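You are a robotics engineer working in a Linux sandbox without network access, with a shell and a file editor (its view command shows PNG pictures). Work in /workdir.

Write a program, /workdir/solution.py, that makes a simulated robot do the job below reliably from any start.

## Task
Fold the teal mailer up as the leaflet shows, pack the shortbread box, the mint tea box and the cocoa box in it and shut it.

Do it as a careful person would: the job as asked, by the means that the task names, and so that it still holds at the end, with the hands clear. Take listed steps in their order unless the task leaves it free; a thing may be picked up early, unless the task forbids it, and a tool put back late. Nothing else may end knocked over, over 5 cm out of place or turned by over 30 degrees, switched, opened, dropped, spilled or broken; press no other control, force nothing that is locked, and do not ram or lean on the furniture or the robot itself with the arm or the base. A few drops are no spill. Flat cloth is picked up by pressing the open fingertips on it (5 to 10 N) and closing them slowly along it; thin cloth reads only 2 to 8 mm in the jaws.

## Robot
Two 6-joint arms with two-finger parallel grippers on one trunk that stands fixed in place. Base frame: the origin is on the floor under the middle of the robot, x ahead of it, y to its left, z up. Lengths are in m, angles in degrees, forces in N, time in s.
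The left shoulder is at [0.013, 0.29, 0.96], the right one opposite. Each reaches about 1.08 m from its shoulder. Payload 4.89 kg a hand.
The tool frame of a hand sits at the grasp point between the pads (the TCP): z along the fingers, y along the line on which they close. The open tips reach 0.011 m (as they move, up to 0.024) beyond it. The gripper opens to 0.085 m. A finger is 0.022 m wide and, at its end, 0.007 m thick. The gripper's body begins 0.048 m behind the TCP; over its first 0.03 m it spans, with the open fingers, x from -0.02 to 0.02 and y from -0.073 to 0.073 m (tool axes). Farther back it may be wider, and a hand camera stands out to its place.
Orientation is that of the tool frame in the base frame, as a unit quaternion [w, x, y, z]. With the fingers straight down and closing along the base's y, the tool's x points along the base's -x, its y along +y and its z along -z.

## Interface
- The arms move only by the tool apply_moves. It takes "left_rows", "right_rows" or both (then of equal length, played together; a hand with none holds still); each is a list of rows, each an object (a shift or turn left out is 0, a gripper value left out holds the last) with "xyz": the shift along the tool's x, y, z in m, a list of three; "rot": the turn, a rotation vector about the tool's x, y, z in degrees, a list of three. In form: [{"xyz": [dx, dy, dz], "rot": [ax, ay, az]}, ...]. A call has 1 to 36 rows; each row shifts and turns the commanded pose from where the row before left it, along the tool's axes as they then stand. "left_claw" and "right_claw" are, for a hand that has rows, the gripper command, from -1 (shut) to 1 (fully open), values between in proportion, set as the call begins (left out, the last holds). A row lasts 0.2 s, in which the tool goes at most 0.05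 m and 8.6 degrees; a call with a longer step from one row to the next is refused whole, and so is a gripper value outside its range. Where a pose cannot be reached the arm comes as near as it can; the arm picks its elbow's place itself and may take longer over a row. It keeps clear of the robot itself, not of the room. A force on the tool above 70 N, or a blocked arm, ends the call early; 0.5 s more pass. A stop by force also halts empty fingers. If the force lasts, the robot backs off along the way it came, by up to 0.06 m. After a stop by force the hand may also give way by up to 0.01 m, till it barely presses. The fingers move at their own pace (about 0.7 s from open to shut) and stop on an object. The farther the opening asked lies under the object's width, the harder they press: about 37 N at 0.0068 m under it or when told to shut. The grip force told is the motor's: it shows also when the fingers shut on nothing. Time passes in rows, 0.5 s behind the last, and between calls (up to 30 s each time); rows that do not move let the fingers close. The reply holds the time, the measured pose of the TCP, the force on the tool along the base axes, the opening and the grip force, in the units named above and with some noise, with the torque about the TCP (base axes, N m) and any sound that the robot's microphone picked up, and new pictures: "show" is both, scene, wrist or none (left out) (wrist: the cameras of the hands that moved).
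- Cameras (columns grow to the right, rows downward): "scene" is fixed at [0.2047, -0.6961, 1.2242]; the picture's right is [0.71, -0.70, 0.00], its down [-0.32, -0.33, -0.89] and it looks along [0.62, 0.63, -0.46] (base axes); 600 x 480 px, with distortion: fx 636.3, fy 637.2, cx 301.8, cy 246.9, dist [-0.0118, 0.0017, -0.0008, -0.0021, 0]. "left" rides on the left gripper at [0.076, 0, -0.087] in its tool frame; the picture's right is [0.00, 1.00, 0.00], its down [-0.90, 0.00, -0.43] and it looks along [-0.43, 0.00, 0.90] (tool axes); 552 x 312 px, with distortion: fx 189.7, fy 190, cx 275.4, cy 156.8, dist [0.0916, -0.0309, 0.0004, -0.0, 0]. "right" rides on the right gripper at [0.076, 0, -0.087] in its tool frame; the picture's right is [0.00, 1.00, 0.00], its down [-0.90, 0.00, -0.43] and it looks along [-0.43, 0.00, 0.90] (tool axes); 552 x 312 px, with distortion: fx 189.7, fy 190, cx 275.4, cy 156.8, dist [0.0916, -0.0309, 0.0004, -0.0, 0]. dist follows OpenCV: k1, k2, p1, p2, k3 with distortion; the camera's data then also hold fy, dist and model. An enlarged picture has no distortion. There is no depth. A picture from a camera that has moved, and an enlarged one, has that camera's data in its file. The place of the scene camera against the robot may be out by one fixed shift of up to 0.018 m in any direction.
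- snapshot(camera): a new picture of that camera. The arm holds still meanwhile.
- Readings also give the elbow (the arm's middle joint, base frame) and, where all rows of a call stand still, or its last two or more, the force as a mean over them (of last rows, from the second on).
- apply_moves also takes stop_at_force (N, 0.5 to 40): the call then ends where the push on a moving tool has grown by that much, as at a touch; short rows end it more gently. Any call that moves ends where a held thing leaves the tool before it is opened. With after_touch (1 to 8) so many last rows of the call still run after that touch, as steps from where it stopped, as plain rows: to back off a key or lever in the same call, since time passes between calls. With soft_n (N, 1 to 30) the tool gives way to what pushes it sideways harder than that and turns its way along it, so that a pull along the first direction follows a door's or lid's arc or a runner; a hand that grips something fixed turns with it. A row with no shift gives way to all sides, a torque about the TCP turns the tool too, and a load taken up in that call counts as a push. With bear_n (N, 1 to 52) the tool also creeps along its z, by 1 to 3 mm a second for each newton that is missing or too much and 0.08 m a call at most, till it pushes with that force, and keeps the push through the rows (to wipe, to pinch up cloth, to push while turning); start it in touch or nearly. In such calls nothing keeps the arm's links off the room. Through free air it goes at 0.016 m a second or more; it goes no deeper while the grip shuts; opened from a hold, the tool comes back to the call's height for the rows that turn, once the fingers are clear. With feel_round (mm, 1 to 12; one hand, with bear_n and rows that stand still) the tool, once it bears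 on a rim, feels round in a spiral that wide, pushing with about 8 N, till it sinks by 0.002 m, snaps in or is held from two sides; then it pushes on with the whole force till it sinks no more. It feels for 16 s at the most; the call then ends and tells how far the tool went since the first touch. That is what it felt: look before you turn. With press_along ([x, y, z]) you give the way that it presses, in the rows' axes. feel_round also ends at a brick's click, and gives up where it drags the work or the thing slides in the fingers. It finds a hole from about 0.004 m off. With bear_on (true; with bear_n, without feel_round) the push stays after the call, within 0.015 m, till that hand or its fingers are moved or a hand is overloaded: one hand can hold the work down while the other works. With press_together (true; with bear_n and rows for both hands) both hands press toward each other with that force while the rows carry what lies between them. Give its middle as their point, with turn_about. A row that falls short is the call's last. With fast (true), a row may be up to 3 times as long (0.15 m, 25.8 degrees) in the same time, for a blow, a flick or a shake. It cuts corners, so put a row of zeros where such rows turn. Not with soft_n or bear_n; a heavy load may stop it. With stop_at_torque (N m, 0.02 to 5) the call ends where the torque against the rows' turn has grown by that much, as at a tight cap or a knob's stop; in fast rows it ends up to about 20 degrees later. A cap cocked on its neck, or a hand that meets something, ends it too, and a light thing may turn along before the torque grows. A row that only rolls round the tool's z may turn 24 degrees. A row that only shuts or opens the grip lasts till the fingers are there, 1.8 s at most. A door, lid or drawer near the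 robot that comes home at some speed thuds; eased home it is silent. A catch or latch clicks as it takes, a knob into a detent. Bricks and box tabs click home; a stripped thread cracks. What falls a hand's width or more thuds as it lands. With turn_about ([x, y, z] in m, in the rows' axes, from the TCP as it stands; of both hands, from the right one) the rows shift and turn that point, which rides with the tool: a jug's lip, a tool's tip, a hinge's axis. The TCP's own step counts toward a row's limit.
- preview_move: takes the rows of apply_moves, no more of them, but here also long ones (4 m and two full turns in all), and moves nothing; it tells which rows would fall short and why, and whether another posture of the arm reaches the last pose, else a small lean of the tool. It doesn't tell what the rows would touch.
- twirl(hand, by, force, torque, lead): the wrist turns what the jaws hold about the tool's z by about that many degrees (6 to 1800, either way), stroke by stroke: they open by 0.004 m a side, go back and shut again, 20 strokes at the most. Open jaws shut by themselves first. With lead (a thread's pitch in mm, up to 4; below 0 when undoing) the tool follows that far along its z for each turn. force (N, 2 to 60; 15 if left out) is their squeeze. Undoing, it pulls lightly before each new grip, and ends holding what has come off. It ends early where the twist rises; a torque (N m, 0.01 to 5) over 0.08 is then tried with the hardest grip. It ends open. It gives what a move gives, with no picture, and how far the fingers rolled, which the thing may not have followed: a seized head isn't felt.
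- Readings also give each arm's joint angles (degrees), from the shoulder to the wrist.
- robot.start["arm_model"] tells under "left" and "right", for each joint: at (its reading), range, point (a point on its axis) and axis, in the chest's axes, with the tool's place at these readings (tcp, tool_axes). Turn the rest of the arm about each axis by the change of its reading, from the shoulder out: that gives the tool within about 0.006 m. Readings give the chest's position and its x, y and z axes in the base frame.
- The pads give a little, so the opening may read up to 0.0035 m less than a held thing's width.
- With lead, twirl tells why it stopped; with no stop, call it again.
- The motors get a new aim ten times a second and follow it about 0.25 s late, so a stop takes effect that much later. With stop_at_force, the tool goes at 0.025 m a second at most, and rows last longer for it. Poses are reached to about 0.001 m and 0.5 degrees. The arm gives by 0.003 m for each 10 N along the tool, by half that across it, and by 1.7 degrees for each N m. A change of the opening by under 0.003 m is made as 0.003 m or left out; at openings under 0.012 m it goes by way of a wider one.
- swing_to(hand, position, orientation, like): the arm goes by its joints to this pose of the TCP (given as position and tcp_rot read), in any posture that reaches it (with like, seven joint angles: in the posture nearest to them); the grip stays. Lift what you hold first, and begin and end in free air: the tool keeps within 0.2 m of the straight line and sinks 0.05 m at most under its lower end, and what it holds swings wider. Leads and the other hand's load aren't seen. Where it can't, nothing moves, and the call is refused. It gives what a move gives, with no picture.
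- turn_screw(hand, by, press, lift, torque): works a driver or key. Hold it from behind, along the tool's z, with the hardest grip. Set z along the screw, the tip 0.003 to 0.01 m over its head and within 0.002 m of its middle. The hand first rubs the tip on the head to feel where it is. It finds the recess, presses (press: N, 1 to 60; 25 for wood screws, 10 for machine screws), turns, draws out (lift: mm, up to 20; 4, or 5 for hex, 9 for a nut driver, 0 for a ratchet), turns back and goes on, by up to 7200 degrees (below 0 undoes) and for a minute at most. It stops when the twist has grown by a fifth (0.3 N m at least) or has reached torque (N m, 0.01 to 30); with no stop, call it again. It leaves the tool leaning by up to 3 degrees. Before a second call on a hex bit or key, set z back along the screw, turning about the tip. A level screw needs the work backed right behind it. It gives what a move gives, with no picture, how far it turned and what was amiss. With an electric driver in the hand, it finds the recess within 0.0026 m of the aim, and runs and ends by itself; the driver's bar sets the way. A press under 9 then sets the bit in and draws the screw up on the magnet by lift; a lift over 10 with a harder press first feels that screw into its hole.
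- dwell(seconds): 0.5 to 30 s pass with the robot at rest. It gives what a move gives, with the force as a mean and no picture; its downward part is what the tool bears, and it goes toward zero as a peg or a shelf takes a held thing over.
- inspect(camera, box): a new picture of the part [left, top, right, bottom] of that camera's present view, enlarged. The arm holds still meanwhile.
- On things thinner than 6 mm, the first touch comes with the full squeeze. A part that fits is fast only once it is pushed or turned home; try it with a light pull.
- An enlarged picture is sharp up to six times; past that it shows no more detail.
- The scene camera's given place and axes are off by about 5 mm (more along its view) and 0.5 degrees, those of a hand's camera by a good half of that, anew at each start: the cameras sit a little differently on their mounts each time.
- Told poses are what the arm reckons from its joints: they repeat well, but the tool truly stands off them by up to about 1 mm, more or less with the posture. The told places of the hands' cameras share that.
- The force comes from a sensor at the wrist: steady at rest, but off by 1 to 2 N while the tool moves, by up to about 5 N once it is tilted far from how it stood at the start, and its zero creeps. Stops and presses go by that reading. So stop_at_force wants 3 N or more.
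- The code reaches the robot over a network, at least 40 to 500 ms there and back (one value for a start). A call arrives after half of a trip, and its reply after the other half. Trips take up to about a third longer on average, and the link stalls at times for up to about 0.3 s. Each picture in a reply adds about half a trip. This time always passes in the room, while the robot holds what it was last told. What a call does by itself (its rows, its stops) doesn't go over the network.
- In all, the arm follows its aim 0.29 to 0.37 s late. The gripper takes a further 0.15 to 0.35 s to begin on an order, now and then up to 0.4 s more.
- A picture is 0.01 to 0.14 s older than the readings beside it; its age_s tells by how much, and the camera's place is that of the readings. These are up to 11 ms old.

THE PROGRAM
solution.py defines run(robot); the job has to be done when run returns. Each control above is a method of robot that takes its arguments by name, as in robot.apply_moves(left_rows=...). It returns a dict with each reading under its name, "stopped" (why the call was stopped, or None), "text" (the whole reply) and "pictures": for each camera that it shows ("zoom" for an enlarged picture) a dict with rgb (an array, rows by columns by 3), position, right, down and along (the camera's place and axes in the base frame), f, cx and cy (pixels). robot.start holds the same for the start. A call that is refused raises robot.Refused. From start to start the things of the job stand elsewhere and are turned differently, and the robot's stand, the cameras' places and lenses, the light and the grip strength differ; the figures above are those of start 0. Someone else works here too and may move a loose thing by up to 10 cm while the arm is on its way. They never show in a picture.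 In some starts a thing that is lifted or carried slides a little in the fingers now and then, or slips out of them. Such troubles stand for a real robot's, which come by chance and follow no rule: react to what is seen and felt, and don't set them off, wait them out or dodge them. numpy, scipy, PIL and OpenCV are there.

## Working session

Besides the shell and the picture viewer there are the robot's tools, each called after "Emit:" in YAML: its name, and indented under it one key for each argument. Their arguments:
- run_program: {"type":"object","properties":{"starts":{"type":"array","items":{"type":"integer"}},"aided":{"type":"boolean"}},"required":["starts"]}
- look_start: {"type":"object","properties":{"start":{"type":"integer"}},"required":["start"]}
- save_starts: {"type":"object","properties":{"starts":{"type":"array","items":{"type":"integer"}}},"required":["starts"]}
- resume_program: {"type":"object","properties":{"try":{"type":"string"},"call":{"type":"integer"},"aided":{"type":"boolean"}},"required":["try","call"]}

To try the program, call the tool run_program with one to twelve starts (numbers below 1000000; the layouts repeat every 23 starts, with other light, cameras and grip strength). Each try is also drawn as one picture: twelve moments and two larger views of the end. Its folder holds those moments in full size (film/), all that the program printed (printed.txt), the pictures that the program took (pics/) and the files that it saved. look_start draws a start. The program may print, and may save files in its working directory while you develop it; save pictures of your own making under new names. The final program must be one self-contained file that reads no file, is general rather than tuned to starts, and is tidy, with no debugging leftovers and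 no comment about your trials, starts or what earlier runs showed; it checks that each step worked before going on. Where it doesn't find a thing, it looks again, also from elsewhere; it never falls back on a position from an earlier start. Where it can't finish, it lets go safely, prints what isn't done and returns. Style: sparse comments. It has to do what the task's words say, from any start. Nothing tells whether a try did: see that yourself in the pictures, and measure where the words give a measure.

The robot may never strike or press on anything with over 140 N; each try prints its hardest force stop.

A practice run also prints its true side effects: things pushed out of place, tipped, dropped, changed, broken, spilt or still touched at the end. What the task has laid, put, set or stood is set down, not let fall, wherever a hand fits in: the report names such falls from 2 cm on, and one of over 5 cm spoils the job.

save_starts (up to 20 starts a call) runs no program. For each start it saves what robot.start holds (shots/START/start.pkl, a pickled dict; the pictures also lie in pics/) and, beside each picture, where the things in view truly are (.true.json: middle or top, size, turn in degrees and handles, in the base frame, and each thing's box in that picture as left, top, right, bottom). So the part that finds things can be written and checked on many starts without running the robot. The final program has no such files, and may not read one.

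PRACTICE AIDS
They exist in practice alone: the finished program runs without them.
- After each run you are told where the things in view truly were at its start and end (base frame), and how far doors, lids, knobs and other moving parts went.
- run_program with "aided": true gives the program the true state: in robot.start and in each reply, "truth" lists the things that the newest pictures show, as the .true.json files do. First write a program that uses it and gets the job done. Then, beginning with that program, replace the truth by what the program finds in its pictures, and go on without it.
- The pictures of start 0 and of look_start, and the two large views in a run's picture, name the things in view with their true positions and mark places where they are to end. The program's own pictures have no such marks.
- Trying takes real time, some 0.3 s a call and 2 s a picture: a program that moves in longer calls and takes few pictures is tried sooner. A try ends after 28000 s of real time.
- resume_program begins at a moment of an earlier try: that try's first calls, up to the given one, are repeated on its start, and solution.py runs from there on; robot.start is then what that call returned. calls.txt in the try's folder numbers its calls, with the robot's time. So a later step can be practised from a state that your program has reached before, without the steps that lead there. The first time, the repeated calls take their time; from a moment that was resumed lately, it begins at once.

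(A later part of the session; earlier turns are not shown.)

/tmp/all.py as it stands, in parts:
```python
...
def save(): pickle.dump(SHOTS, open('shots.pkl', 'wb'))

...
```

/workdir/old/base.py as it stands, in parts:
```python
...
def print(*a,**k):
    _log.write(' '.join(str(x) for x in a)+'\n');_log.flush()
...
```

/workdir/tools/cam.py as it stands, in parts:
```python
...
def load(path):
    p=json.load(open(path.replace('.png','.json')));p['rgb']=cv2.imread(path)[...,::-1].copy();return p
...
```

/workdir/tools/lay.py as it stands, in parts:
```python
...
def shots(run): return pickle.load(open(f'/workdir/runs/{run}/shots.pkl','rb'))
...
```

Emit:
run_program:
  starts: [60,50,69,70,73,75,81,82,85,87]
  aided: true

```text
start 60: the program ran to its end; ended at 985 s after 401 calls; force stops 1, the hardest at 70 N; side effects: none; picture: runs/070_start60/film.png
truly, at the start (base frame, m): teal mailer middle [0.683, -0.176, 0.741], turned -113.0 degrees; shortbread box middle [0.72, -0.406, 0.755], turned 42.0 degrees; teal mailer inside top [0.687, -0.178, 0.743], turned -113.0 degrees; mint tea box middle [0.96, 0.175, 0.758], turned -144.0 degrees; cocoa box middle [0.86, -0.431, 0.757], turned -46.0 degrees; teal mailer right inner wall middle [0.61, -0.35, 0.741], turned to 0.0 degrees (shut 90.0, open 0.0); teal mailer right wall top middle [0.622, -0.32, 0.741], turned to 0.0 degrees (shut 90.0, open 0.0); teal mailer left front ear middle [0.648, -0.035, 0.741], turned to -0.0 degrees (shut 90.0, open 0.0); teal mailer right back ear middle [0.718, -0.317, 0.741], turned to 0.0 degrees (shut 90.0, open 0.0); teal mailer right outer wall middle [0.635, -0.29, 0.741], turned to -0.0 degrees (shut 90.0, open 0.0); teal mailer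 right lid wing middle [0.805, -0.341, 0.741], turned to 0.0 degrees (shut 90.0, open 0.0); teal mailer front wall middle [0.602, -0.142, 0.741], turned to 0.0 degrees (shut 90.0, open 0.0); teal mailer left wall top middle [0.744, -0.033, 0.741], turned to 0.0 degrees (shut 90.0, open 0.0); teal mailer left outer wall middle [0.731, -0.063, 0.741], turned to -0.0 degrees (shut 90.0, open 0.0); teal mailer right front ear middle [0.558, -0.249, 0.741], turned to -0.0 degrees (shut 90.0, open 0.0); teal mailer left inner wall middle [0.757, -0.003, 0.741], turned to 0.0 degrees (shut 90.0, open 0.0)
truly, at the end (base frame, m): teal mailer middle [0.681, -0.041, 0.741], turned -90.0 degrees; teal mailer left wall top middle [0.682, 0.049, 0.8], turned to 93.8 degrees (shut 90.0, open 0.0); teal mailer right wall top middle [0.681, -0.131, 0.8], turned to 93.7 degrees (shut 90.0, open 0.0); teal mailer left outer wall middle [0.682, 0.052, 0.771], turned to 89.6 degrees (shut 90.0, open 0.0); teal mailer right outer wall middle [0.681, -0.135, 0.771], turned to 89.6 degrees (shut 90.0, open 0.0); teal mailer left inner wall middle [0.682, 0.045, 0.771], turned to 85.5 degrees (shut 90.0, open 0.0); teal mailer right inner wall middle [0.681, -0.128, 0.771], turned to 86.2 degrees (shut 90.0, open 0.0); teal mailer right lid wing middle [0.681, -0.121, 0.777], turned to 96.8 degrees (shut 90.0, open 0.0); teal mailer lid middle [0.682, -0.041, 0.798], turned to 91.1 degrees (shut 90.0, open 0.0); teal mailer front wall middle [0.622, -0.041, 0.771], turned to 89.2 degrees (shut 90.0, open 0.0); teal mailer tuck flap middle [0.625, -0.041, 0.77], turned to 88.5 degrees (shut 90.0, open 0.0); teal mailer back wall middle [0.74, -0.042, 0.771], turned to 91.2 degrees (shut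 90.0, open 0.0)
truly, parts that move: teal mailer right inner wall turns from 90 (shut) to 0 (open) degrees: 0 at the start, 0 to 110.5 on the way, 86.2 at the end; teal mailer right wall top turns from 90 (shut) to 0 (open) degrees: 0 at the start, 0 to 114.4 on the way, 93.7 at the end; teal mailer left front ear turns from 90 (shut) to 0 (open) degrees: -0 at the start, -75.2 to 169.4 on the way, 89.8 at the end; teal mailer right back ear turns from 90 (shut) to 0 (open) degrees: 0 at the start, -69.3 to 166.8 on the way, 89.5 at the end; teal mailer right outer wall turns from 90 (shut) to 0 (open) degrees: -0 at the start, -0 to 90.5 on the way, 89.6 at the end; teal mailer right lid wing turns from 90 (shut) to 0 (open) degrees: 0 at the start, 0 to 164.6 on the way, 96.8 at the end; teal mailer front wall turns from 90 (shut) to 0 (open) degrees: 0 at the start, -1.1 to 160.1 on the way, 89.2 at the end; teal mailer left wall top turns from 90 (shut) to 0 (open) degrees: 0 at the start, 0 to 114.8 on the way, 93.8 at the end
The mailer is folded, packed and shut.

start 50: the program ran to its end; ended at 943 s after 398 calls; force stops 0; side effects: none; picture: runs/070_start50/film.png
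truly, at the start (base frame, m): teal mailer middle [0.864, -0.104, 0.741], turned 127.0 degrees; shortbread box middle [0.666, -0.47, 0.755], turned 80.0 degrees; teal mailer inside top [0.861, -0.107, 0.743], turned 127.0 degrees; mint tea box middle [0.907, 0.116, 0.758], turned -88.0 degrees; cocoa box middle [0.867, -0.406, 0.757], turned 103.0 degrees; teal mailer tuck flap middle [0.658, -0.26, 0.741], turned to 0.0 degrees (shut 90.0, open 0.0); teal mailer left lid wing middle [0.786, -0.293, 0.741], turned to 0.0 degrees (shut 90.0, open 0.0); teal mailer right inner wall middle [0.751, 0.046, 0.742], turned to 0.0 degrees (shut 90.0, open 0.0); teal mailer right back ear middle [0.725, -0.064, 0.741], turned to 0.0 degrees (shut 90.0, open 0.0); teal mailer right lid wing middle [0.661, -0.128, 0.742], turned to 0.0 degrees (shut 90.0, open 0.0); teal mailer right wall top middle [0.77, 0.02, 0.742], turned to 0.0 degrees (shut 90.0, open 0.0); teal mailer lid middle [0.724, -0.21, 0.741], turned to -0.0 degrees (shut 90.0, open 0.0); teal mailer right outer wall middle [0.79, -0.006, 0.742], turned to 0.0 degrees (shut 90.0, open 0.0); teal mailer left back ear middle [0.865, -0.249, 0.741], turned to 0.0 degrees (shut 90.0, open 0.0); teal mailer right front ear middle [0.864, 0.041, 0.741], turned to -0.0 degrees (shut 90.0, open 0.0); teal mailer back wall middle [0.794, -0.158, 0.741], turned to -0.0 degrees (shut 90.0, open 0.0)
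truly, at the end (base frame, m): teal mailer middle [0.684, -0.044, 0.741], turned -90.0 degrees; teal mailer left wall top middle [0.683, 0.046, 0.8], turned to 93.7 degrees (shut 90.0, open 0.0); teal mailer right wall top middle [0.685, -0.134, 0.8], turned to 94.4 degrees (shut 90.0, open 0.0); teal mailer left outer wall middle [0.683, 0.05, 0.771], turned to 89.6 degrees (shut 90.0, open 0.0); teal mailer right outer wall middle [0.685, -0.137, 0.771], turned to 89.6 degrees (shut 90.0, open 0.0); teal mailer left inner wall middle [0.683, 0.042, 0.771], turned to 85.6 degrees (shut 90.0, open 0.0); teal mailer right lid wing middle [0.684, -0.124, 0.778], turned to 94.1 degrees (shut 90.0, open 0.0); teal mailer lid middle [0.684, -0.044, 0.8], turned to 89.8 degrees (shut 90.0, open 0.0); teal mailer tuck flap middle [0.627, -0.044, 0.773], turned to 89.8 degrees (shut 90.0, open 0.0); teal mailer front wall middle [0.625, -0.044, 0.771], turned to 89.3 degrees (shut 90.0, open 0.0); teal mailer back wall middle [0.742, -0.043, 0.771], turned to 91.1 degrees (shut 90.0, open 0.0)
truly, parts that move: teal mailer tuck flap turns from 90 (shut) to 0 (open) degrees: 0 at the start, -1.3 to 110.7 on the way, 89.8 at the end; teal mailer left lid wing turns from 90 (shut) to 0 (open) degrees: 0 at the start, 0 to 164 on the way, 96.5 at the end; teal mailer right inner wall turns from 90 (shut) to 0 (open) degrees: 0 at the start, 0 to 108.2 on the way, 85.5 at the end; teal mailer right back ear turns from 90 (shut) to 0 (open) degrees: 0 at the start, -67.4 to 164.6 on the way, 89.5 at the end; teal mailer right lid wing turns from 90 (shut) to 0 (open) degrees: 0 at the start, 0 to 160.1 on the way, 94.1 at the end; teal mailer right wall top turns from 90 (shut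) to 0 (open) degrees: 0 at the start, 0 to 113.5 on the way, 94.4 at the end; teal mailer lid turns from 90 (shut) to 0 (open) degrees: -0 at the start, -34 to 89.8 on the way, 89.8 at the end; teal mailer right outer wall turns from 90 (shut) to 0 (open) degrees: 0 at the start, -0.1 to 90.5 on the way, 89.6 at the end
The mailer is folded, packed and shut.

start 69: the program ran to its end; ended at 951 s after 364 calls; force stops 0; side effects: none; picture: runs/070_start69/film.png
truly, at the start (base frame, m): teal mailer middle [0.752, -0.072, 0.741], turned -58.0 degrees; shortbread box middle [0.738, -0.439, 0.755], turned -154.0 degrees; teal mailer inside top [0.755, -0.07, 0.743], turned -58.0 degrees; mint tea box middle [0.925, 0.242, 0.758], turned 56.0 degrees; cocoa box middle [0.814, -0.339, 0.757], turned -134.0 degrees; teal mailer left inner wall middle [0.652, 0.088, 0.741], turned to 0.0 degrees (shut 90.0, open 0.0); teal mailer left wall top middle [0.669, 0.06, 0.741], turned to 0.0 degrees (shut 90.0, open 0.0); teal mailer left outer wall middle [0.686, 0.033, 0.741], turned to -0.0 degrees (shut 90.0, open 0.0); teal mailer left back ear middle [0.764, 0.073, 0.741], turned to 0.0 degrees (shut 90.0, open 0.0); teal mailer right front ear middle [0.739, -0.216, 0.741], turned to -0.0 degrees (shut 90.0, open 0.0); teal mailer left front ear middle [0.616, -0.02, 0.741], turned to -0.0 degrees (shut 90.0, open 0.0); teal mailer left lid wing middle [0.846, 0.11, 0.741], turned to 0.0 degrees (shut 90.0, open 0.0); teal mailer front wall middle [0.677, -0.119, 0.741], turned to 0.0 degrees (shut 90.0, open 0.0); teal mailer back wall middle [0.827, -0.025, 0.741], turned to -0.0 degrees (shut 90.0, open 0.0); teal mailer right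 wall top middle [0.834, -0.204, 0.741], turned to 0.0 degrees (shut 90.0, open 0.0); teal mailer right inner wall middle [0.851, -0.231, 0.741], turned to 0.0 degrees (shut 90.0, open 0.0)
truly, at the end (base frame, m): teal mailer middle [0.684, -0.039, 0.741], turned -90.0 degrees; teal mailer right wall top middle [0.684, -0.13, 0.8], turned to 94.4 degrees (shut 90.0, open 0.0); teal mailer left wall top middle [0.684, 0.051, 0.8], turned to 94.5 degrees (shut 90.0, open 0.0); teal mailer right outer wall middle [0.684, -0.133, 0.771], turned to 89.6 degrees (shut 90.0, open 0.0); teal mailer left outer wall middle [0.684, 0.054, 0.771], turned to 89.6 degrees (shut 90.0, open 0.0); teal mailer right inner wall middle [0.684, -0.126, 0.771], turned to 85.3 degrees (shut 90.0, open 0.0); teal mailer right lid wing middle [0.684, -0.119, 0.777], turned to 96.4 degrees (shut 90.0, open 0.0); teal mailer left inner wall middle [0.684, 0.047, 0.771], turned to 84.8 degrees (shut 90.0, open 0.0); teal mailer lid middle [0.684, -0.039, 0.799], turned to 90.5 degrees (shut 90.0, open 0.0); teal mailer front wall middle [0.624, -0.039, 0.771], turned to 89.2 degrees (shut 90.0, open 0.0); teal mailer tuck flap middle [0.627, -0.039, 0.771], turned to 89.1 degrees (shut 90.0, open 0.0); teal mailer back wall middle [0.742, -0.039, 0.771], turned to 91.2 degrees (shut 90.0, open 0.0)
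truly, parts that move: teal mailer left inner wall turns from 90 (shut) to 0 (open) degrees: 0 at the start, 0 to 97.5 on the way, 84.8 at the end; teal mailer left wall top turns from 90 (shut) to 0 (open) degrees: 0 at the start, 0 to 115.2 on the way, 94.5 at the end; teal mailer left outer wall turns from 90 (shut) to 0 (open) degrees: -0 at the start, -0 to 90.4 on the way, 89.6 at the end; teal mailer left back ear turns from 90 (shut) to 0 (open) degrees: 0 at the start, -68.3 to 164.8 on the way, 89.5 at the end; teal mailer right front ear turns from 90 (shut) to 0 (open) degrees: -0 at the start, -72.7 to 172 on the way, 89.5 at the end; teal mailer left front ear turns from 90 (shut) to 0 (open) degrees: -0 at the start, -73.9 to 169.4 on the way, 89.5 at the end; teal mailer left lid wing turns from 90 (shut) to 0 (open) degrees: 0 at the start, 0 to 161.4 on the way, 95.2 at the end; teal mailer front wall turns from 90 (shut) to 0 (open) degrees: 0 at the start, -0.9 to 159.7 on the way, 89.2 at the end
The mailer is folded, packed and shut.

start 70: the program ran to its end; ended at 903 s after 392 calls; force stops 0; side effects: none; picture: runs/070_start70/film.png
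truly, at the start (base frame, m): teal mailer middle [0.755, -0.148, 0.741], turned -29.0 degrees; shortbread box middle [0.874, -0.361, 0.755], turned 68.0 degrees; teal mailer inside top [0.757, -0.144, 0.743], turned -29.0 degrees; mint tea box middle [0.69, 0.2, 0.758], turned 140.0 degrees; cocoa box middle [1.007, -0.381, 0.757], turned 23.0 degrees; teal mailer left back ear middle [0.697, -0.015, 0.741], turned to 0.0 degrees (shut 90.0, open 0.0); teal mailer left lid wing middle [0.752, 0.057, 0.741], turned to 0.0 degrees (shut 90.0, open 0.0); teal mailer left inner wall middle [0.591, -0.055, 0.741], turned to 0.0 degrees (shut 90.0, open 0.0); teal mailer left wall top middle [0.62, -0.071, 0.741], turned to 0.0 degrees (shut 90.0, open 0.0); teal mailer left outer wall middle [0.648, -0.087, 0.741], turned to -0.0 degrees (shut 90.0, open 0.0); teal mailer left front ear middle [0.611, -0.167, 0.741], turned to -0.0 degrees (shut 90.0, open 0.0); teal mailer lid middle [0.842, 0.005, 0.741], turned to -0.0 degrees (shut 90.0, open 0.0); teal mailer back wall middle [0.799, -0.071, 0.741], turned to -0.0 degrees (shut 90.0, open 0.0); teal mailer tuck flap middle [0.883, 0.077, 0.741], turned to -0.0 degrees (shut 90.0, open 0.0); teal mailer front wall middle [0.712, -0.225, 0.741], turned to 0.0 degrees (shut 90.0, open 0.0); teal mailer right front ear middle [0.813, -0.281, 0.741], turned to -0.0 degrees (shut 90.0, open 0.0)
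truly, at the end (base frame, m): teal mailer middle [0.683, -0.04, 0.741], turned -90.0 degrees; teal mailer right wall top middle [0.683, -0.13, 0.8], turned to 94.1 degrees (shut 90.0, open 0.0); teal mailer left wall top middle [0.682, 0.051, 0.8], turned to 94.0 degrees (shut 90.0, open 0.0); teal mailer right outer wall middle [0.683, -0.133, 0.771], turned to 89.6 degrees (shut 90.0, open 0.0); teal mailer left outer wall middle [0.682, 0.054, 0.771], turned to 89.6 degrees (shut 90.0, open 0.0); teal mailer right lid wing middle [0.683, -0.12, 0.777], turned to 95.0 degrees (shut 90.0, open 0.0); teal mailer right inner wall middle [0.683, -0.126, 0.771], turned to 85.9 degrees (shut 90.0, open 0.0); teal mailer left inner wall middle [0.682, 0.047, 0.771], turned to 85.3 degrees (shut 90.0, open 0.0); teal mailer lid middle [0.683, -0.04, 0.799], turned to 90.5 degrees (shut 90.0, open 0.0); teal mailer front wall middle [0.623, -0.04, 0.771], turned to 89.2 degrees (shut 90.0, open 0.0); teal mailer tuck flap middle [0.626, -0.04, 0.771], turned to 89.1 degrees (shut 90.0, open 0.0); teal mailer back wall middle [0.741, -0.039, 0.771], turned to 91.2 degrees (shut 90.0, open 0.0)
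truly, parts that move: teal mailer left back ear turns from 90 (shut) to 0 (open) degrees: 0 at the start, -68.6 to 163.5 on the way, 89.6 at the end; teal mailer left lid wing turns from 90 (shut) to 0 (open) degrees: 0 at the start, 0 to 164.6 on the way, 96.8 at the end; teal mailer left inner wall turns from 90 (shut) to 0 (open) degrees: 0 at the start, 0 to 108.8 on the way, 85.3 at the end; teal mailer left wall top turns from 90 (shut) to 0 (open) degrees: 0 at the start, 0 to 114.9 on the way, 94 at the end; teal mailer left outer wall turns from 90 (shut) to 0 (open) degrees: -0 at the start, -0 to 90.6 on the way, 89.6 at the end; teal mailer left front ear turns from 90 (shut) to 0 (open) degrees: -0 at the start, -74.3 to 169.7 on the way, 89.5 at the end; teal mailer lid turns from 90 (shut) to 0 (open) degrees: -0 at the start, -36 to 90.5 on the way, 90.5 at the end; teal mailer back wall turns from 90 (shut) to 0 (open) degrees: -0 at the start, -0.7 to 158.1 on the way, 91.2 at the end
The mailer is folded, packed and shut.

start 73: the program ran to its end; ended at 944 s after 396 calls; force stops 0; side effects: none; picture: runs/070_start73/film.png
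truly, at the start (base frame, m): teal mailer middle [0.864, -0.104, 0.741], turned 127.0 degrees; shortbread box middle [0.666, -0.47, 0.755], turned 80.0 degrees; teal mailer inside top [0.861, -0.107, 0.743], turned 127.0 degrees; mint tea box middle [0.907, 0.115, 0.758], turned -88.0 degrees; cocoa box middle [0.867, -0.407, 0.757], turned 103.0 degrees; teal mailer tuck flap middle [0.658, -0.26, 0.741], turned to 0.0 degrees (shut 90.0, open 0.0); teal mailer right inner wall middle [0.751, 0.046, 0.742], turned to 0.0 degrees (shut 90.0, open 0.0); teal mailer left lid wing middle [0.786, -0.294, 0.741], turned to 0.0 degrees (shut 90.0, open 0.0); teal mailer right wall top middle [0.77, 0.02, 0.742], turned to 0.0 degrees (shut 90.0, open 0.0); teal mailer right back ear middle [0.725, -0.064, 0.741], turned to 0.0 degrees (shut 90.0, open 0.0); teal mailer lid middle [0.724, -0.21, 0.741], turned to -0.0 degrees (shut 90.0, open 0.0); teal mailer right lid wing middle [0.661, -0.128, 0.742], turned to 0.0 degrees (shut 90.0, open 0.0); teal mailer right outer wall middle [0.79, -0.006, 0.742], turned to 0.0 degrees (shut 90.0, open 0.0); teal mailer left back ear middle [0.865, -0.25, 0.741], turned to 0.0 degrees (shut 90.0, open 0.0); teal mailer back wall middle [0.794, -0.158, 0.741], turned to -0.0 degrees (shut 90.0, open 0.0)
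truly, at the end (base frame, m): teal mailer middle [0.683, -0.037, 0.741], turned -90.0 degrees; teal mailer right wall top middle [0.683, -0.128, 0.8], turned to 94.8 degrees (shut 90.0, open 0.0); teal mailer left wall top middle [0.682, 0.053, 0.8], turned to 93.6 degrees (shut 90.0, open 0.0); teal mailer left outer wall middle [0.682, 0.056, 0.771], turned to 89.6 degrees (shut 90.0, open 0.0); teal mailer right outer wall middle [0.683, -0.131, 0.771], turned to 89.6 degrees (shut 90.0, open 0.0); teal mailer right lid wing middle [0.682, -0.117, 0.777], turned to 96.9 degrees (shut 90.0, open 0.0); teal mailer right inner wall middle [0.683, -0.124, 0.771], turned to 85.3 degrees (shut 90.0, open 0.0); teal mailer left inner wall middle [0.682, 0.049, 0.771], turned to 85.8 degrees (shut 90.0, open 0.0); teal mailer lid middle [0.683, -0.037, 0.799], turned to 90.2 degrees (shut 90.0, open 0.0); teal mailer tuck flap middle [0.626, -0.037, 0.772], turned to 89.4 degrees (shut 90.0, open 0.0); teal mailer front wall middle [0.623, -0.037, 0.771], turned to 89.2 degrees (shut 90.0, open 0.0)
truly, parts that move: teal mailer tuck flap turns from 90 (shut) to 0 (open) degrees: 0 at the start, -1.3 to 110.6 on the way, 89.4 at the end; teal mailer right inner wall turns from 90 (shut) to 0 (open) degrees: 0 at the start, 0 to 108.1 on the way, 85.3 at the end; teal mailer left lid wing turns from 90 (shut) to 0 (open) degrees: 0 at the start, 0 to 161.9 on the way, 95.9 at the end; teal mailer right wall top turns from 90 (shut) to 0 (open) degrees: 0 at the start, 0 to 115.4 on the way, 94.8 at the end; teal mailer right back ear turns from 90 (shut) to 0 (open) degrees: 0 at the start, -68 to 165.4 on the way, 89.5 at the end; teal mailer lid turns from 90 (shut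) to 0 (open) degrees: -0 at the start, -35.2 to 90.2 on the way, 90.2 at the end; teal mailer right lid wing turns from 90 (shut) to 0 (open) degrees: 0 at the start, 0 to 164.7 on the way, 96.9 at the end; teal mailer right outer wall turns from 90 (shut) to 0 (open) degrees: 0 at the start, -0.1 to 90.5 on the way, 89.6 at the end
The mailer is folded, packed and shut.

start 75: the program ran to its end; ended at 962 s after 373 calls; force stops 0; side effects: none; picture: runs/070_start75/film.png
truly, at the start (base frame, m): teal mailer middle [0.728, -0.143, 0.741], turned -71.0 degrees; shortbread box middle [0.92, -0.362, 0.755], turned 163.0 degrees; teal mailer inside top [0.732, -0.142, 0.743], turned -71.0 degrees; mint tea box middle [0.911, 0.204, 0.758], turned -107.0 degrees; cocoa box middle [0.755, -0.406, 0.757], turned -32.0 degrees; teal mailer left inner wall middle [0.666, 0.034, 0.741], turned to 0.0 degrees (shut 90.0, open 0.0); teal mailer left wall top middle [0.677, 0.004, 0.741], turned to 0.0 degrees (shut 90.0, open 0.0); teal mailer left outer wall middle [0.688, -0.027, 0.741], turned to -0.0 degrees (shut 90.0, open 0.0); teal mailer left front ear middle [0.608, -0.062, 0.741], turned to -0.0 degrees (shut 90.0, open 0.0); teal mailer left back ear middle [0.772, -0.005, 0.741], turned to 0.0 degrees (shut 90.0, open 0.0); teal mailer right front ear middle [0.684, -0.282, 0.741], turned to -0.0 degrees (shut 90.0, open 0.0); teal mailer left lid wing middle [0.861, 0.013, 0.741], turned to 0.0 degrees (shut 90.0, open 0.0); teal mailer front wall middle [0.645, -0.172, 0.741], turned to 0.0 degrees (shut 90.0, open 0.0); teal mailer back wall middle [0.812, -0.114, 0.741], turned to -0.0 degrees (shut 90.0, open 0.0);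 teal mailer right inner wall middle [0.79, -0.321, 0.741], turned to 0.0 degrees (shut 90.0, open 0.0); teal mailer right wall top middle [0.779, -0.291, 0.741], turned to 0.0 degrees (shut 90.0, open 0.0)
truly, at the end (base frame, m): teal mailer middle [0.685, -0.038, 0.741], turned -90.0 degrees; teal mailer right wall top middle [0.684, -0.128, 0.8], turned to 94.7 degrees (shut 90.0, open 0.0); teal mailer left wall top middle [0.685, 0.052, 0.8], turned to 93.7 degrees (shut 90.0, open 0.0); teal mailer right outer wall middle [0.684, -0.132, 0.771], turned to 89.6 degrees (shut 90.0, open 0.0); teal mailer left outer wall middle [0.685, 0.055, 0.771], turned to 89.6 degrees (shut 90.0, open 0.0); teal mailer right inner wall middle [0.684, -0.125, 0.771], turned to 85.6 degrees (shut 90.0, open 0.0); teal mailer right lid wing middle [0.684, -0.118, 0.777], turned to 95.9 degrees (shut 90.0, open 0.0); teal mailer left inner wall middle [0.685, 0.049, 0.771], turned to 86.4 degrees (shut 90.0, open 0.0); teal mailer lid middle [0.685, -0.038, 0.799], turned to 90.7 degrees (shut 90.0, open 0.0); teal mailer front wall middle [0.625, -0.038, 0.771], turned to 89.3 degrees (shut 90.0, open 0.0); teal mailer tuck flap middle [0.628, -0.038, 0.771], turned to 88.9 degrees (shut 90.0, open 0.0); teal mailer back wall middle [0.743, -0.039, 0.771], turned to 91.1 degrees (shut 90.0, open 0.0)
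truly, parts that move: teal mailer left inner wall turns from 90 (shut) to 0 (open) degrees: 0 at the start, 0 to 109.6 on the way, 86.4 at the end; teal mailer left wall top turns from 90 (shut) to 0 (open) degrees: 0 at the start, 0 to 113.3 on the way, 93.7 at the end; teal mailer left outer wall turns from 90 (shut) to 0 (open) degrees: -0 at the start, -0.1 to 90.5 on the way, 89.6 at the end; teal mailer left front ear turns from 90 (shut) to 0 (open) degrees: -0 at the start, -75.5 to 167.6 on the way, 89.7 at the end; teal mailer left back ear turns from 90 (shut) to 0 (open) degrees: 0 at the start, -68.2 to 165.2 on the way, 89.5 at the end; teal mailer right front ear turns from 90 (shut) to 0 (open) degrees: -0 at the start, -73.6 to 167.8 on the way, 89.5 at the end; teal mailer left lid wing turns from 90 (shut) to 0 (open) degrees: 0 at the start, 0 to 161.4 on the way, 95.2 at the end; teal mailer front wall turns from 90 (shut) to 0 (open) degrees: 0 at the start, -0.9 to 160.2 on the way, 89.3 at the end
The mailer is folded, packed and shut.

start 81: the program ran to its end; ended at 69 s after 49 calls; force stops 0; side effects: none; picture: runs/070_start81/film.png
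truly, at the start (base frame, m): teal mailer middle [0.75, -0.166, 0.741], turned -2.0 degrees; shortbread box middle [0.824, -0.379, 0.755], turned -123.0 degrees; teal mailer inside top [0.75, -0.162, 0.743], turned -2.0 degrees; mint tea box middle [0.946, 0.098, 0.758], turned 71.0 degrees; cocoa box middle [1.006, -0.364, 0.757], turned -66.0 degrees; teal mailer left front ear middle [0.63, -0.248, 0.741], turned to -0.0 degrees (shut 90.0, open 0.0); teal mailer front wall middle [0.746, -0.254, 0.741], turned to 0.0 degrees (shut 90.0, open 0.0); teal mailer left lid wing middle [0.653, 0.015, 0.741], turned to 0.0 degrees (shut 90.0, open 0.0); teal mailer left wall top middle [0.594, -0.159, 0.741], turned to -0.0 degrees (shut 90.0, open 0.0); teal mailer left inner wall middle [0.562, -0.158, 0.741], turned to -0.0 degrees (shut 90.0, open 0.0); teal mailer left outer wall middle [0.627, -0.161, 0.741], turned to -0.0 degrees (shut 90.0, open 0.0); teal mailer left back ear middle [0.637, -0.074, 0.741], turned to 0.0 degrees (shut 90.0, open 0.0); teal mailer tuck flap middle [0.761, 0.093, 0.741], turned to -0.0 degrees (shut 90.0, open 0.0); teal mailer lid middle [0.757, 0.01, 0.741], turned to -0.0 degrees (shut 90.0, open 0.0); teal mailer right front ear middle [0.862, -0.258, 0.741], turned to -0.0 degrees (shut 90.0, open 0.0); teal mailer back wall middle [0.753, -0.077, 0.741], turned to -0.0 degrees (shut 90.0, open 0.0)
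truly, at the end (base frame, m): teal mailer middle [0.75, -0.166, 0.741], turned -2.0 degrees; shortbread box middle [0.824, -0.46, 0.755], turned -123.0 degrees; teal mailer inside top [0.75, -0.162, 0.743], turned -2.0 degrees; mint tea box middle [1.004, 0.039, 0.758], turned 72.0 degrees; cocoa box middle [1.006, -0.364, 0.757], turned -66.0 degrees; teal mailer front wall middle [0.746, -0.254, 0.741], turned to 0.0 degrees (shut 90.0, open 0.0); teal mailer right front ear middle [0.862, -0.258, 0.741], turned to -0.0 degrees (shut 90.0, open 0.0); teal mailer left front ear middle [0.63, -0.248, 0.741], turned to -0.0 degrees (shut 90.0, open 0.0)
truly, parts that move: teal mailer left front ear turns from 90 (shut) to 0 (open) degrees: -0 at the start, -0 to -0 on the way, -0 at the end; teal mailer front wall turns from 90 (shut) to 0 (open) degrees: 0 at the start, 0 to 0 on the way, 0 at the end; teal mailer left lid wing turns from 90 (shut) to 0 (open) degrees: 0 at the start, 0 to 0 on the way, 0 at the end; teal mailer left wall top turns from 90 (shut) to 0 (open) degrees: -0 at the start, -0 to -0 on the way, -0 at the end; teal mailer left inner wall turns from 90 (shut) to 0 (open) degrees: -0 at the start, -0 to -0 on the way, -0 at the end; teal mailer left outer wall turns from 90 (shut) to 0 (open) degrees: -0 at the start, -0 to -0 on the way, -0 at the end; teal mailer left back ear turns from 90 (shut) to 0 (open) degrees: 0 at the start, 0 to 0 on the way, 0 at the end; teal mailer tuck flap turns from 90 (shut) to 0 (open) degrees: -0 at the start, -0 to -0 on the way, -0 at the end
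Stopped: the mint tea box was not found. Not done: bring the flat mailer to the table's edge; raise the back and front walls; fold the ears in; roll the side walls over; fold the flaps of the lid; pack the three boxes; shut the lid

start 82: the program ran to its end; ended at 1134 s after 422 calls; force stops 0; side effects: none; picture: runs/070_start82/film.png
truly, at the start (base frame, m): teal mailer middle [0.84, -0.057, 0.741], turned 89.0 degrees; shortbread box middle [0.925, -0.35, 0.755], turned 73.0 degrees; teal mailer inside top [0.836, -0.057, 0.743], turned 89.0 degrees; mint tea box middle [1.001, 0.193, 0.758], turned -64.0 degrees; cocoa box middle [0.665, -0.282, 0.757], turned -165.0 degrees; teal mailer left lid wing middle [0.662, -0.158, 0.741], turned to 0.0 degrees (shut 90.0, open 0.0); teal mailer right lid wing middle [0.665, 0.05, 0.741], turned to 0.0 degrees (shut 90.0, open 0.0); teal mailer tuck flap middle [0.581, -0.052, 0.741], turned to -0.0 degrees (shut 90.0, open 0.0); teal mailer left back ear middle [0.751, -0.172, 0.741], turned to 0.0 degrees (shut 90.0, open 0.0); teal mailer lid middle [0.665, -0.054, 0.741], turned to -0.0 degrees (shut 90.0, open 0.0); teal mailer right back ear middle [0.755, 0.061, 0.741], turned to 0.0 degrees (shut 90.0, open 0.0); teal mailer left inner wall middle [0.837, -0.245, 0.741], turned to 0.0 degrees (shut 90.0, open 0.0); teal mailer left wall top middle [0.837, -0.213, 0.741], turned to 0.0 degrees (shut 90.0, open 0.0); teal mailer left outer wall middle [0.838, -0.18, 0.741], turned to -0.0 degrees (shut 90.0, open 0.0); teal mailer back wall middle [0.751, -0.055, 0.741], turned to -0.0 degrees (shut 90.0, open 0.0); teal mailer right inner wall middle [0.843, 0.131, 0.741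], turned to 0.0 degrees (shut 90.0, open 0.0)
truly, at the end (base frame, m): teal mailer middle [0.681, -0.043, 0.741], turned -91.0 degrees; teal mailer right wall top middle [0.68, -0.133, 0.8], turned to 93.9 degrees (shut 90.0, open 0.0); teal mailer left wall top middle [0.683, 0.048, 0.8], turned to 94.3 degrees (shut 90.0, open 0.0); teal mailer right outer wall middle [0.68, -0.136, 0.771], turned to 89.6 degrees (shut 90.0, open 0.0); teal mailer left outer wall middle [0.683, 0.051, 0.771], turned to 89.6 degrees (shut 90.0, open 0.0); teal mailer right inner wall middle [0.68, -0.129, 0.771], turned to 86.0 degrees (shut 90.0, open 0.0); teal mailer right lid wing middle [0.68, -0.122, 0.777], turned to 98.0 degrees (shut 90.0, open 0.0); teal mailer left inner wall middle [0.683, 0.044, 0.771], turned to 85.0 degrees (shut 90.0, open 0.0); teal mailer lid middle [0.682, -0.043, 0.799], turned to 90.7 degrees (shut 90.0, open 0.0); teal mailer front wall middle [0.622, -0.042, 0.771], turned to 89.3 degrees (shut 90.0, open 0.0); teal mailer tuck flap middle [0.625, -0.042, 0.771], turned to 88.9 degrees (shut 90.0, open 0.0); teal mailer back wall middle [0.74, -0.043, 0.771], turned to 91.1 degrees (shut 90.0, open 0.0)
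truly, parts that move: teal mailer left lid wing turns from 90 (shut) to 0 (open) degrees: 0 at the start, 0 to 162.1 on the way, 95.9 at the end; teal mailer right lid wing turns from 90 (shut) to 0 (open) degrees: 0 at the start, 0 to 166 on the way, 98 at the end; teal mailer tuck flap turns from 90 (shut) to 0 (open) degrees: -0 at the start, -1.3 to 111 on the way, 88.9 at the end; teal mailer left back ear turns from 90 (shut) to 0 (open) degrees: 0 at the start, -68.6 to 167.2 on the way, 89.5 at the end; teal mailer lid turns from 90 (shut) to 0 (open) degrees: -0 at the start, -34.1 to 90.7 on the way, 90.7 at the end; teal mailer right back ear turns from 90 (shut) to 0 (open) degrees: 0 at the start, -68.6 to 166.8 on the way, 89.5 at the end; teal mailer left inner wall turns from 90 (shut) to 0 (open) degrees: 0 at the start, -0.5 to 98 on the way, 85 at the end; teal mailer left wall top turns from 90 (shut) to 0 (open) degrees: 0 at the start, -1.5 to 115.9 on the way, 94.3 at the end
The mailer is folded, packed and shut.

start 85: the program ran to its end; ended at 957 s after 381 calls; force stops 0; side effects: none; picture: runs/070_start85/film.png
truly, at the start (base frame, m): teal mailer middle [0.746, -0.184, 0.741], turned 36.0 degrees; shortbread box middle [0.782, -0.44, 0.755], turned 122.0 degrees; teal mailer inside top [0.744, -0.181, 0.743], turned 36.0 degrees; mint tea box middle [0.914, 0.12, 0.758], turned -88.0 degrees; cocoa box middle [0.968, -0.314, 0.757], turned 21.0 degrees; teal mailer left inner wall middle [0.594, -0.296, 0.741], turned to 0.0 degrees (shut 90.0, open 0.0); teal mailer tuck flap middle [0.592, 0.024, 0.741], turned to -0.0 degrees (shut 90.0, open 0.0); teal mailer left wall top middle [0.62, -0.277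, 0.741], turned to 0.0 degrees (shut 90.0, open 0.0); teal mailer left front ear middle [0.704, -0.323, 0.741], turned to -0.0 degrees (shut 90.0, open 0.0); teal mailer left outer wall middle [0.647, -0.257, 0.741], turned to -0.0 degrees (shut 90.0, open 0.0); teal mailer lid middle [0.642, -0.043, 0.741], turned to -0.0 degrees (shut 90.0, open 0.0); teal mailer left lid wing middle [0.558, -0.104, 0.741], turned to 0.0 degrees (shut 90.0, open 0.0); teal mailer right lid wing middle [0.725, 0.019, 0.741], turned to 0.0 degrees (shut 90.0, open 0.0); teal mailer left back ear middle [0.601, -0.183, 0.741], turned to 0.0 degrees (shut 90.0, open 0.0); teal mailer back wall middle [0.693, -0.113, 0.741], turned to -0.0 degrees (shut 90.0, open 0.0); teal mailer front wall middle [0.798, -0.255, 0.741], turned to 0.0 degrees (shut 90.0, open 0.0)
truly, at the end (base frame, m): teal mailer middle [0.685, -0.042, 0.741], turned -90.0 degrees; teal mailer right wall top middle [0.685, -0.132, 0.8], turned to 94.6 degrees (shut 90.0, open 0.0); teal mailer left wall top middle [0.685, 0.049, 0.8], turned to 92.9 degrees (shut 90.0, open 0.0); teal mailer right outer wall middle [0.685, -0.135, 0.771], turned to 89.6 degrees (shut 90.0, open 0.0); teal mailer left outer wall middle [0.685, 0.052, 0.771], turned to 89.5 degrees (shut 90.0, open 0.0); teal mailer right lid wing middle [0.685, -0.121, 0.777], turned to 95.9 degrees (shut 90.0, open 0.0); teal mailer left inner wall middle [0.685, 0.045, 0.771], turned to 86.4 degrees (shut 90.0, open 0.0); teal mailer lid middle [0.685, -0.042, 0.799], turned to 90.6 degrees (shut 90.0, open 0.0); teal mailer front wall middle [0.625, -0.042, 0.771], turned to 89.2 degrees (shut 90.0, open 0.0); teal mailer tuck flap middle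 [0.628, -0.042, 0.771], turned to 89.0 degrees (shut 90.0, open 0.0); teal mailer back wall middle [0.743, -0.042, 0.771], turned to 91.2 degrees (shut 90.0, open 0.0)
truly, parts that move: teal mailer left inner wall turns from 90 (shut) to 0 (open) degrees: 0 at the start, 0 to 111 on the way, 86.4 at the end; teal mailer tuck flap turns from 90 (shut) to 0 (open) degrees: -0 at the start, -1.3 to 109.9 on the way, 89 at the end; teal mailer left wall top turns from 90 (shut) to 0 (open) degrees: 0 at the start, 0 to 111.2 on the way, 92.9 at the end; teal mailer left front ear turns from 90 (shut) to 0 (open) degrees: -0 at the start, -74.4 to 170.4 on the way, 89.7 at the end; teal mailer left outer wall turns from 90 (shut) to 0 (open) degrees: -0 at the start, -0.8 to 90.5 on the way, 89.5 at the end; teal mailer lid turns from 90 (shut) to 0 (open) degrees: -0 at the start, -33.3 to 90.6 on the way, 90.6 at the end; teal mailer left lid wing turns from 90 (shut) to 0 (open) degrees: 0 at the start, 0 to 164.3 on the way, 95.9 at the end; teal mailer right lid wing turns from 90 (shut) to 0 (open) degrees: 0 at the start, 0 to 162.8 on the way, 95.9 at the end
The mailer is folded, packed and shut.

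start 87: the program ran to its end; ended at 84 s after 39 calls; force stops 0; side effects: none; picture: runs/070_start87/film.png
truly, at the start (base frame, m): teal mailer middle [0.736, -0.064, 0.741], turned -65.0 degrees; shortbread box middle [1.001, -0.323, 0.755], turned 83.0 degrees; teal mailer inside top [0.74, -0.062, 0.743], turned -65.0 degrees; mint tea box middle [0.978, 0.243, 0.758], turned -76.0 degrees; cocoa box middle [0.828, -0.35, 0.757], turned 100.0 degrees; teal mailer left inner wall middle [0.657, 0.107, 0.741], turned to 0.0 degrees (shut 90.0, open 0.0); teal mailer left wall top middle [0.671, 0.078, 0.741], turned to 0.0 degrees (shut 90.0, open 0.0); teal mailer left outer wall middle [0.685, 0.048, 0.741], turned to -0.0 degrees (shut 90.0, open 0.0); teal mailer left back ear middle [0.767, 0.078, 0.741], turned to 0.0 degrees (shut 90.0, open 0.0); teal mailer left front ear middle [0.608, 0.005, 0.741], turned to -0.0 degrees (shut 90.0, open 0.0); teal mailer left lid wing middle [0.853, 0.104, 0.741], turned to 0.0 degrees (shut 90.0, open 0.0); teal mailer back wall middle [0.817, -0.027, 0.741], turned to -0.0 degrees (shut 90.0, open 0.0); teal mailer right front ear middle [0.705, -0.206, 0.741], turned to -0.0 degrees (shut 90.0, open 0.0); teal mailer lid middle [0.895, 0.01, 0.741], turned to -0.0 degrees (shut 90.0, open 0.0); teal mailer front wall middle [0.656, -0.101, 0.741], turned to 0.0 degrees (shut 90.0, open 0.0); teal mailer tuck flap middle [0.971, 0.045, 0.741], turned to -0.0 degrees (shut 90.0, open 0.0)
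truly, at the end (base frame, m): teal mailer middle [0.736, -0.064, 0.741], turned -65.0 degrees; shortbread box middle [1.085, -0.289, 0.755], turned 89.0 degrees; teal mailer inside top [0.74, -0.062, 0.743], turned -65.0 degrees; mint tea box middle [0.882, 0.379, 0.758], turned -76.0 degrees; cocoa box middle [0.823, -0.458, 0.757], turned 100.0 degrees; teal mailer right inner wall middle [0.815, -0.235, 0.741], turned to 0.0 degrees (shut 90.0, open 0.0); teal mailer right wall top middle [0.801, -0.205, 0.741], turned to 0.0 degrees (shut 90.0, open 0.0); teal mailer right front ear middle [0.705, -0.206, 0.741], turned to -0.0 degrees (shut 90.0, open 0.0); teal mailer right outer wall middle [0.788, -0.175, 0.741], turned to -0.0 degrees (shut 90.0, open 0.0); teal mailer left back ear middle [0.767, 0.078, 0.741], turned to 0.0 degrees (shut 90.0, open 0.0); teal mailer left lid wing middle [0.853, 0.104, 0.741], turned to 0.0 degrees (shut 90.0, open 0.0); teal mailer left inner wall middle [0.657, 0.107, 0.741], turned to 0.0 degrees (shut 90.0, open 0.0); teal mailer left wall top middle [0.671, 0.078, 0.741], turned to 0.0 degrees (shut 90.0, open 0.0); teal mailer left outer wall middle [0.685, 0.048, 0.741], turned to -0.0 degrees (shut 90.0, open 0.0); teal mailer right back ear middle [0.864, -0.133, 0.741], turned to 0.0 degrees (shut 90.0, open 0.0)
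truly, parts that move: teal mailer left inner wall turns from 90 (shut) to 0 (open) degrees: 0 at the start, 0 to 0 on the way, 0 at the end; teal mailer left wall top turns from 90 (shut) to 0 (open) degrees: 0 at the start, 0 to 0 on the way, 0 at the end; teal mailer left outer wall turns from 90 (shut) to 0 (open) degrees: -0 at the start, -0 to -0 on the way, -0 at the end; teal mailer left back ear turns from 90 (shut) to 0 (open) degrees: 0 at the start, 0 to 0 on the way, 0 at the end; teal mailer left front ear turns from 90 (shut) to 0 (open) degrees: -0 at the start, -0 to -0 on the way, -0 at the end; teal mailer left lid wing turns from 90 (shut) to 0 (open) degrees: 0 at the start, 0 to 0 on the way, 0 at the end; teal mailer back wall turns from 90 (shut) to 0 (open) degrees: -0 at the start, -0 to -0 on the way, -0 at the end; teal mailer right front ear turns from 90 (shut) to 0 (open) degrees: -0 at the start, -0 to -0 on the way, -0 at the end
Stopped: the shortbread box is out of reach. Not done: bring the flat mailer to the table's edge; raise the back and front walls; fold the ears in; roll the side walls over; fold the flaps of the lid; pack the three boxes; shut the lid
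```

```bash
cd /workdir; cut -c1-150 runs/070_start81/log.txt; echo; cut -c1-150 runs/070_start87/log.txt; echo; grep -n -B4 -A4 -E "PROBLEM|MISSED" runs/070_start60/log.txt | cut -c1-200; grep -E "PROBLEM|blocked|held thing|MISSED|slip +None" runs/070_*/log.txt | cut -c1-150
```

```text
   9.9 survey      [749.9, -165.6, -2.4] err [-0.1, 0.4, -0.4] 0.98 [0.0, 570.05]
   9.9 shortbread  [823.56, -378.44, 57.05] h 30.0 q 0.92 err [-0.4, 0.6, 0.0]
   9.9 mint tea    [945.32, 97.73, 70.92] h 36.0 q 0.98 err [-0.7, -0.3, -0.1]
   9.9 cocoa       [1006.75, -364.2, 113.81] h 34.0 q 0.97 err [0.7, -0.2, -0.2]
  15.2 shortbread  [823.65, -378.24, 57.52] h 30.0 q 1.0 err [-0.4, 0.8, 0.5]
  22.2 gripped     44.7 8.9 0.94 -0.24
  24.9 carried     44.7 8.8 [0.1, 0.1, -0.9] None
  27.6 set down    0.6 44.7 9.3
  33.9 mint tea    [945.13, 98.43, 71.19] h 36.0 q 0.98 err [-0.9, 0.4, 0.2]
  39.9 gripped     71.3 0.1 0.03 5.97

  12.2 survey      [736.8, -64.8, -65.2] err [0.8, -0.8, -0.2] 0.99 [-0.0, 569.75]
  12.2 shortbread  [1001.78, -324.31, 83.11] h 30.0 q 0.94 err [0.8, -1.3, 0.1]
  12.2 mint tea    [976.77, 243.68, 103.8] h 36.0 q 0.97 err [-1.2, 0.7, -0.2]
  12.2 cocoa       [830.21, -352.5, 100.34] h 34.0 q 0.98 err [2.2, -2.5, 0.3]
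  21.8 cocoa       [827.06, -352.51, 100.51] h 34.0 q 0.77 err [-0.9, -2.5, 0.5]
  30.8 gripped     41.8 10.3 0.73 0.54
  34.5 carried     41.8 10.6 [-0.5, 0.1, -0.7] None
  37.5 set down    -0.46 41.8 10.3
  44.4 mint tea    [979.01, 243.65, 103.53] h 36.0 q 1.0 err [1.0, 0.6, -0.5]
  52.6 gripped     44.3 10.4 0.57 -1.82
  57.0 carried     44.3 10.2 [-0.8, 0.1, -0.2] None
  60.0 set down    -0.62 44.3 10.9
  75.8 shortbread  [1084.2, -290.27, 86.12] h 30.0 q 0.93 err [-0.8, -1.3, -2.9]

92- 616.8 . wing over   L [-0.  1.  0.] 20 R [ 3.  1. -2.] 15 stops so far: 1, the hardest at 70 N
93- 625.8 . wing        L [-0.  1.  0.] 20 R [ 0. -0.  0.] 68 stops so far: 1, the hardest at 70 N
94- 630.7 locate      [672.1, -27.9, -95.8] err [29.1, -24.9, 14.2] l=-26/-16 rbe=90/90 bw=97 low=76 row=102/90 tf=70/53 rlw=50/2 0.21
95- 630.7 locate      [643.9, -2.7, -109.7] err [0.9, 0.3, 0.3] l=-16/-16 bw=90 lwt=100/94 low=88 rwt=100/94 row=89/90 tf=55/53 rlw=2/2 0.86
96: 630.7 MISSED      the right wing
97- 649.1 . wing 90     L [-1. -6. 29.] 20 R [ 4.  4. -1.] 49 stops so far: 1, the hardest at 70 N
98- 651.2 . wing in     L [-1. -6. 29.] 20 R [ 3.  3. -1.] 48 stops so far: 1, the hardest at 70 N
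99- 658.6 . wing over   L [-2. -5. 29.] 20 R [2. 3. 1.] 13 stops so far: 1, the hardest at 70 N
100- 667.6 . wing        L [-1. -4. 29.] 20 R [0. 0. 1.] 69 stops so far: 1, the hardest at 70 N
101- 673.0 locate      [644.7, -2.0, -110.1] err [1.7, 1.0, -0.1] l=-20/-19 lwt=102/94 rwt=101/94 rlw=95/97 0.88
102: 681.2 PROBLEM     the left hand cannot reach [816.  88. 838.]
103- 694.2 locate      [644.4, -1.9, -110.0] err [1.4, 1.1, -0.0] lwt=104/94 liw=82 rwt=101/94 llw=0 0.85
104: 694.2 MISSED      the left wing
105: 701.7 PROBLEM     the left hand cannot reach [815.  89. 838.]
106- 714.7 locate      [638.3, -12.7, -107.2] err [1.3, 0.3, -0.2] lwt=104/94 rwt=101/94 0.86
107: 714.7 MISSED      the left wing
108- 732.5 . wing 90     L [-6.  3. -2.] 49 R [ 6. -3. 30.] 21 stops so far: 1, the hardest at 70 N
109- 734.5 . wing in     L [-4.  1.  1.] 48 R [ 5. -3. 30.] 21 stops so far: 1, the hardest at 70 N
110- 741.9 . wing over   L [-4.  2. -0.] 15 R [ 6. -3. 29.] 21 stops so far: 1, the hardest at 70 N
111- 751.7 . wing        L [-0.  1.  1.] 68 R [ 4. -2. 30.] 21 stops so far: 1, the hardest at 70 N
runs/070_start50/log.txt: 817.8 carried     56.8 0.1 [0.1, 0.2, -1.2] stopped in row 7 (right hand): the held thing left the tool; the commanded pose 
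runs/070_start60/log.txt: 630.7 MISSED      the right wing
runs/070_start60/log.txt: 681.2 PROBLEM     the left hand cannot reach [816.  88. 838.]
runs/070_start60/log.txt: 694.2 MISSED      the left wing
runs/070_start60/log.txt: 701.7 PROBLEM     the left hand cannot reach [815.  89. 838.]
runs/070_start60/log.txt: 714.7 MISSED      the left wing
runs/070_start70/log.txt:  58.3 carried     38.3 0.1 [-0.2, 0.1, 0.1] stopped in row 8 (right hand): the held thing left the tool; the commanded pose 
runs/070_start73/log.txt: 541.3 . seated      L [-1. -4. 37.] 22 R [-0. -0.  3.] 0 stopped in row 5 (left hand): the held thing left the tool; the com
runs/070_start73/log.txt: 823.6 carried     56.4 0.0 [0.8, -0.4, -1.0] stopped in row 8 (right hand): the held thing left the tool; the commanded pose
runs/070_start82/log.txt: 975.3 blocked     28.61 stopped in row 19 (right hand): the force on the tool changed by as much as was asked; the commanded
```

```bash
cd /workdir; python3 - <<'E'
import pickle,numpy as np
from PIL import Image
A=pickle.load(open('runs/070_start81/shots.pkl','rb'));B=pickle.load(open('runs/070_start87/shots.pkl','rb'))
print([(round(s['t']),s['name'][0]) for s in A]);print([(round(s['t']),s['name'][0]) for s in B])
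L=[s for s in A if s['name']=='left']
ims=[L[-7],L[-6],L[-5],L[-1],B[-2],B[-1]]
Image.fromarray(np.vstack([np.hstack([np.asarray(s['pic']['rgb'],np.uint8) for s in ims[i:i+2]]) for i in (0,2,4)])).save('/tmp/v.png')
E
```

```text
[(2, 'r'), (2, 'l'), (5, 'r'), (5, 'l'), (10, 'r'), (10, 'l'), (15, 'r'), (22, 'r'), (34, 'l'), (40, 'l'), (45, 'l'), (48, 'r'), (48, 'l'), (51, 'r'), (51, 'l'), (54, 'r'), (54, 'l'), (57, 'r'), (57, 'l'), (60, 'r'), (60, 'l'), (63, 'r'), (63, 'l')]
[(2, 'r'), (2, 'l'), (6, 'r'), (6, 'l'), (12, 'r'), (12, 'l'), (22, 'r'), (31, 'r'), (44, 'l'), (53, 'l'), (67, 'r'), (72, 'r'), (72, 'l'), (76, 'r'), (76, 'l')]
```

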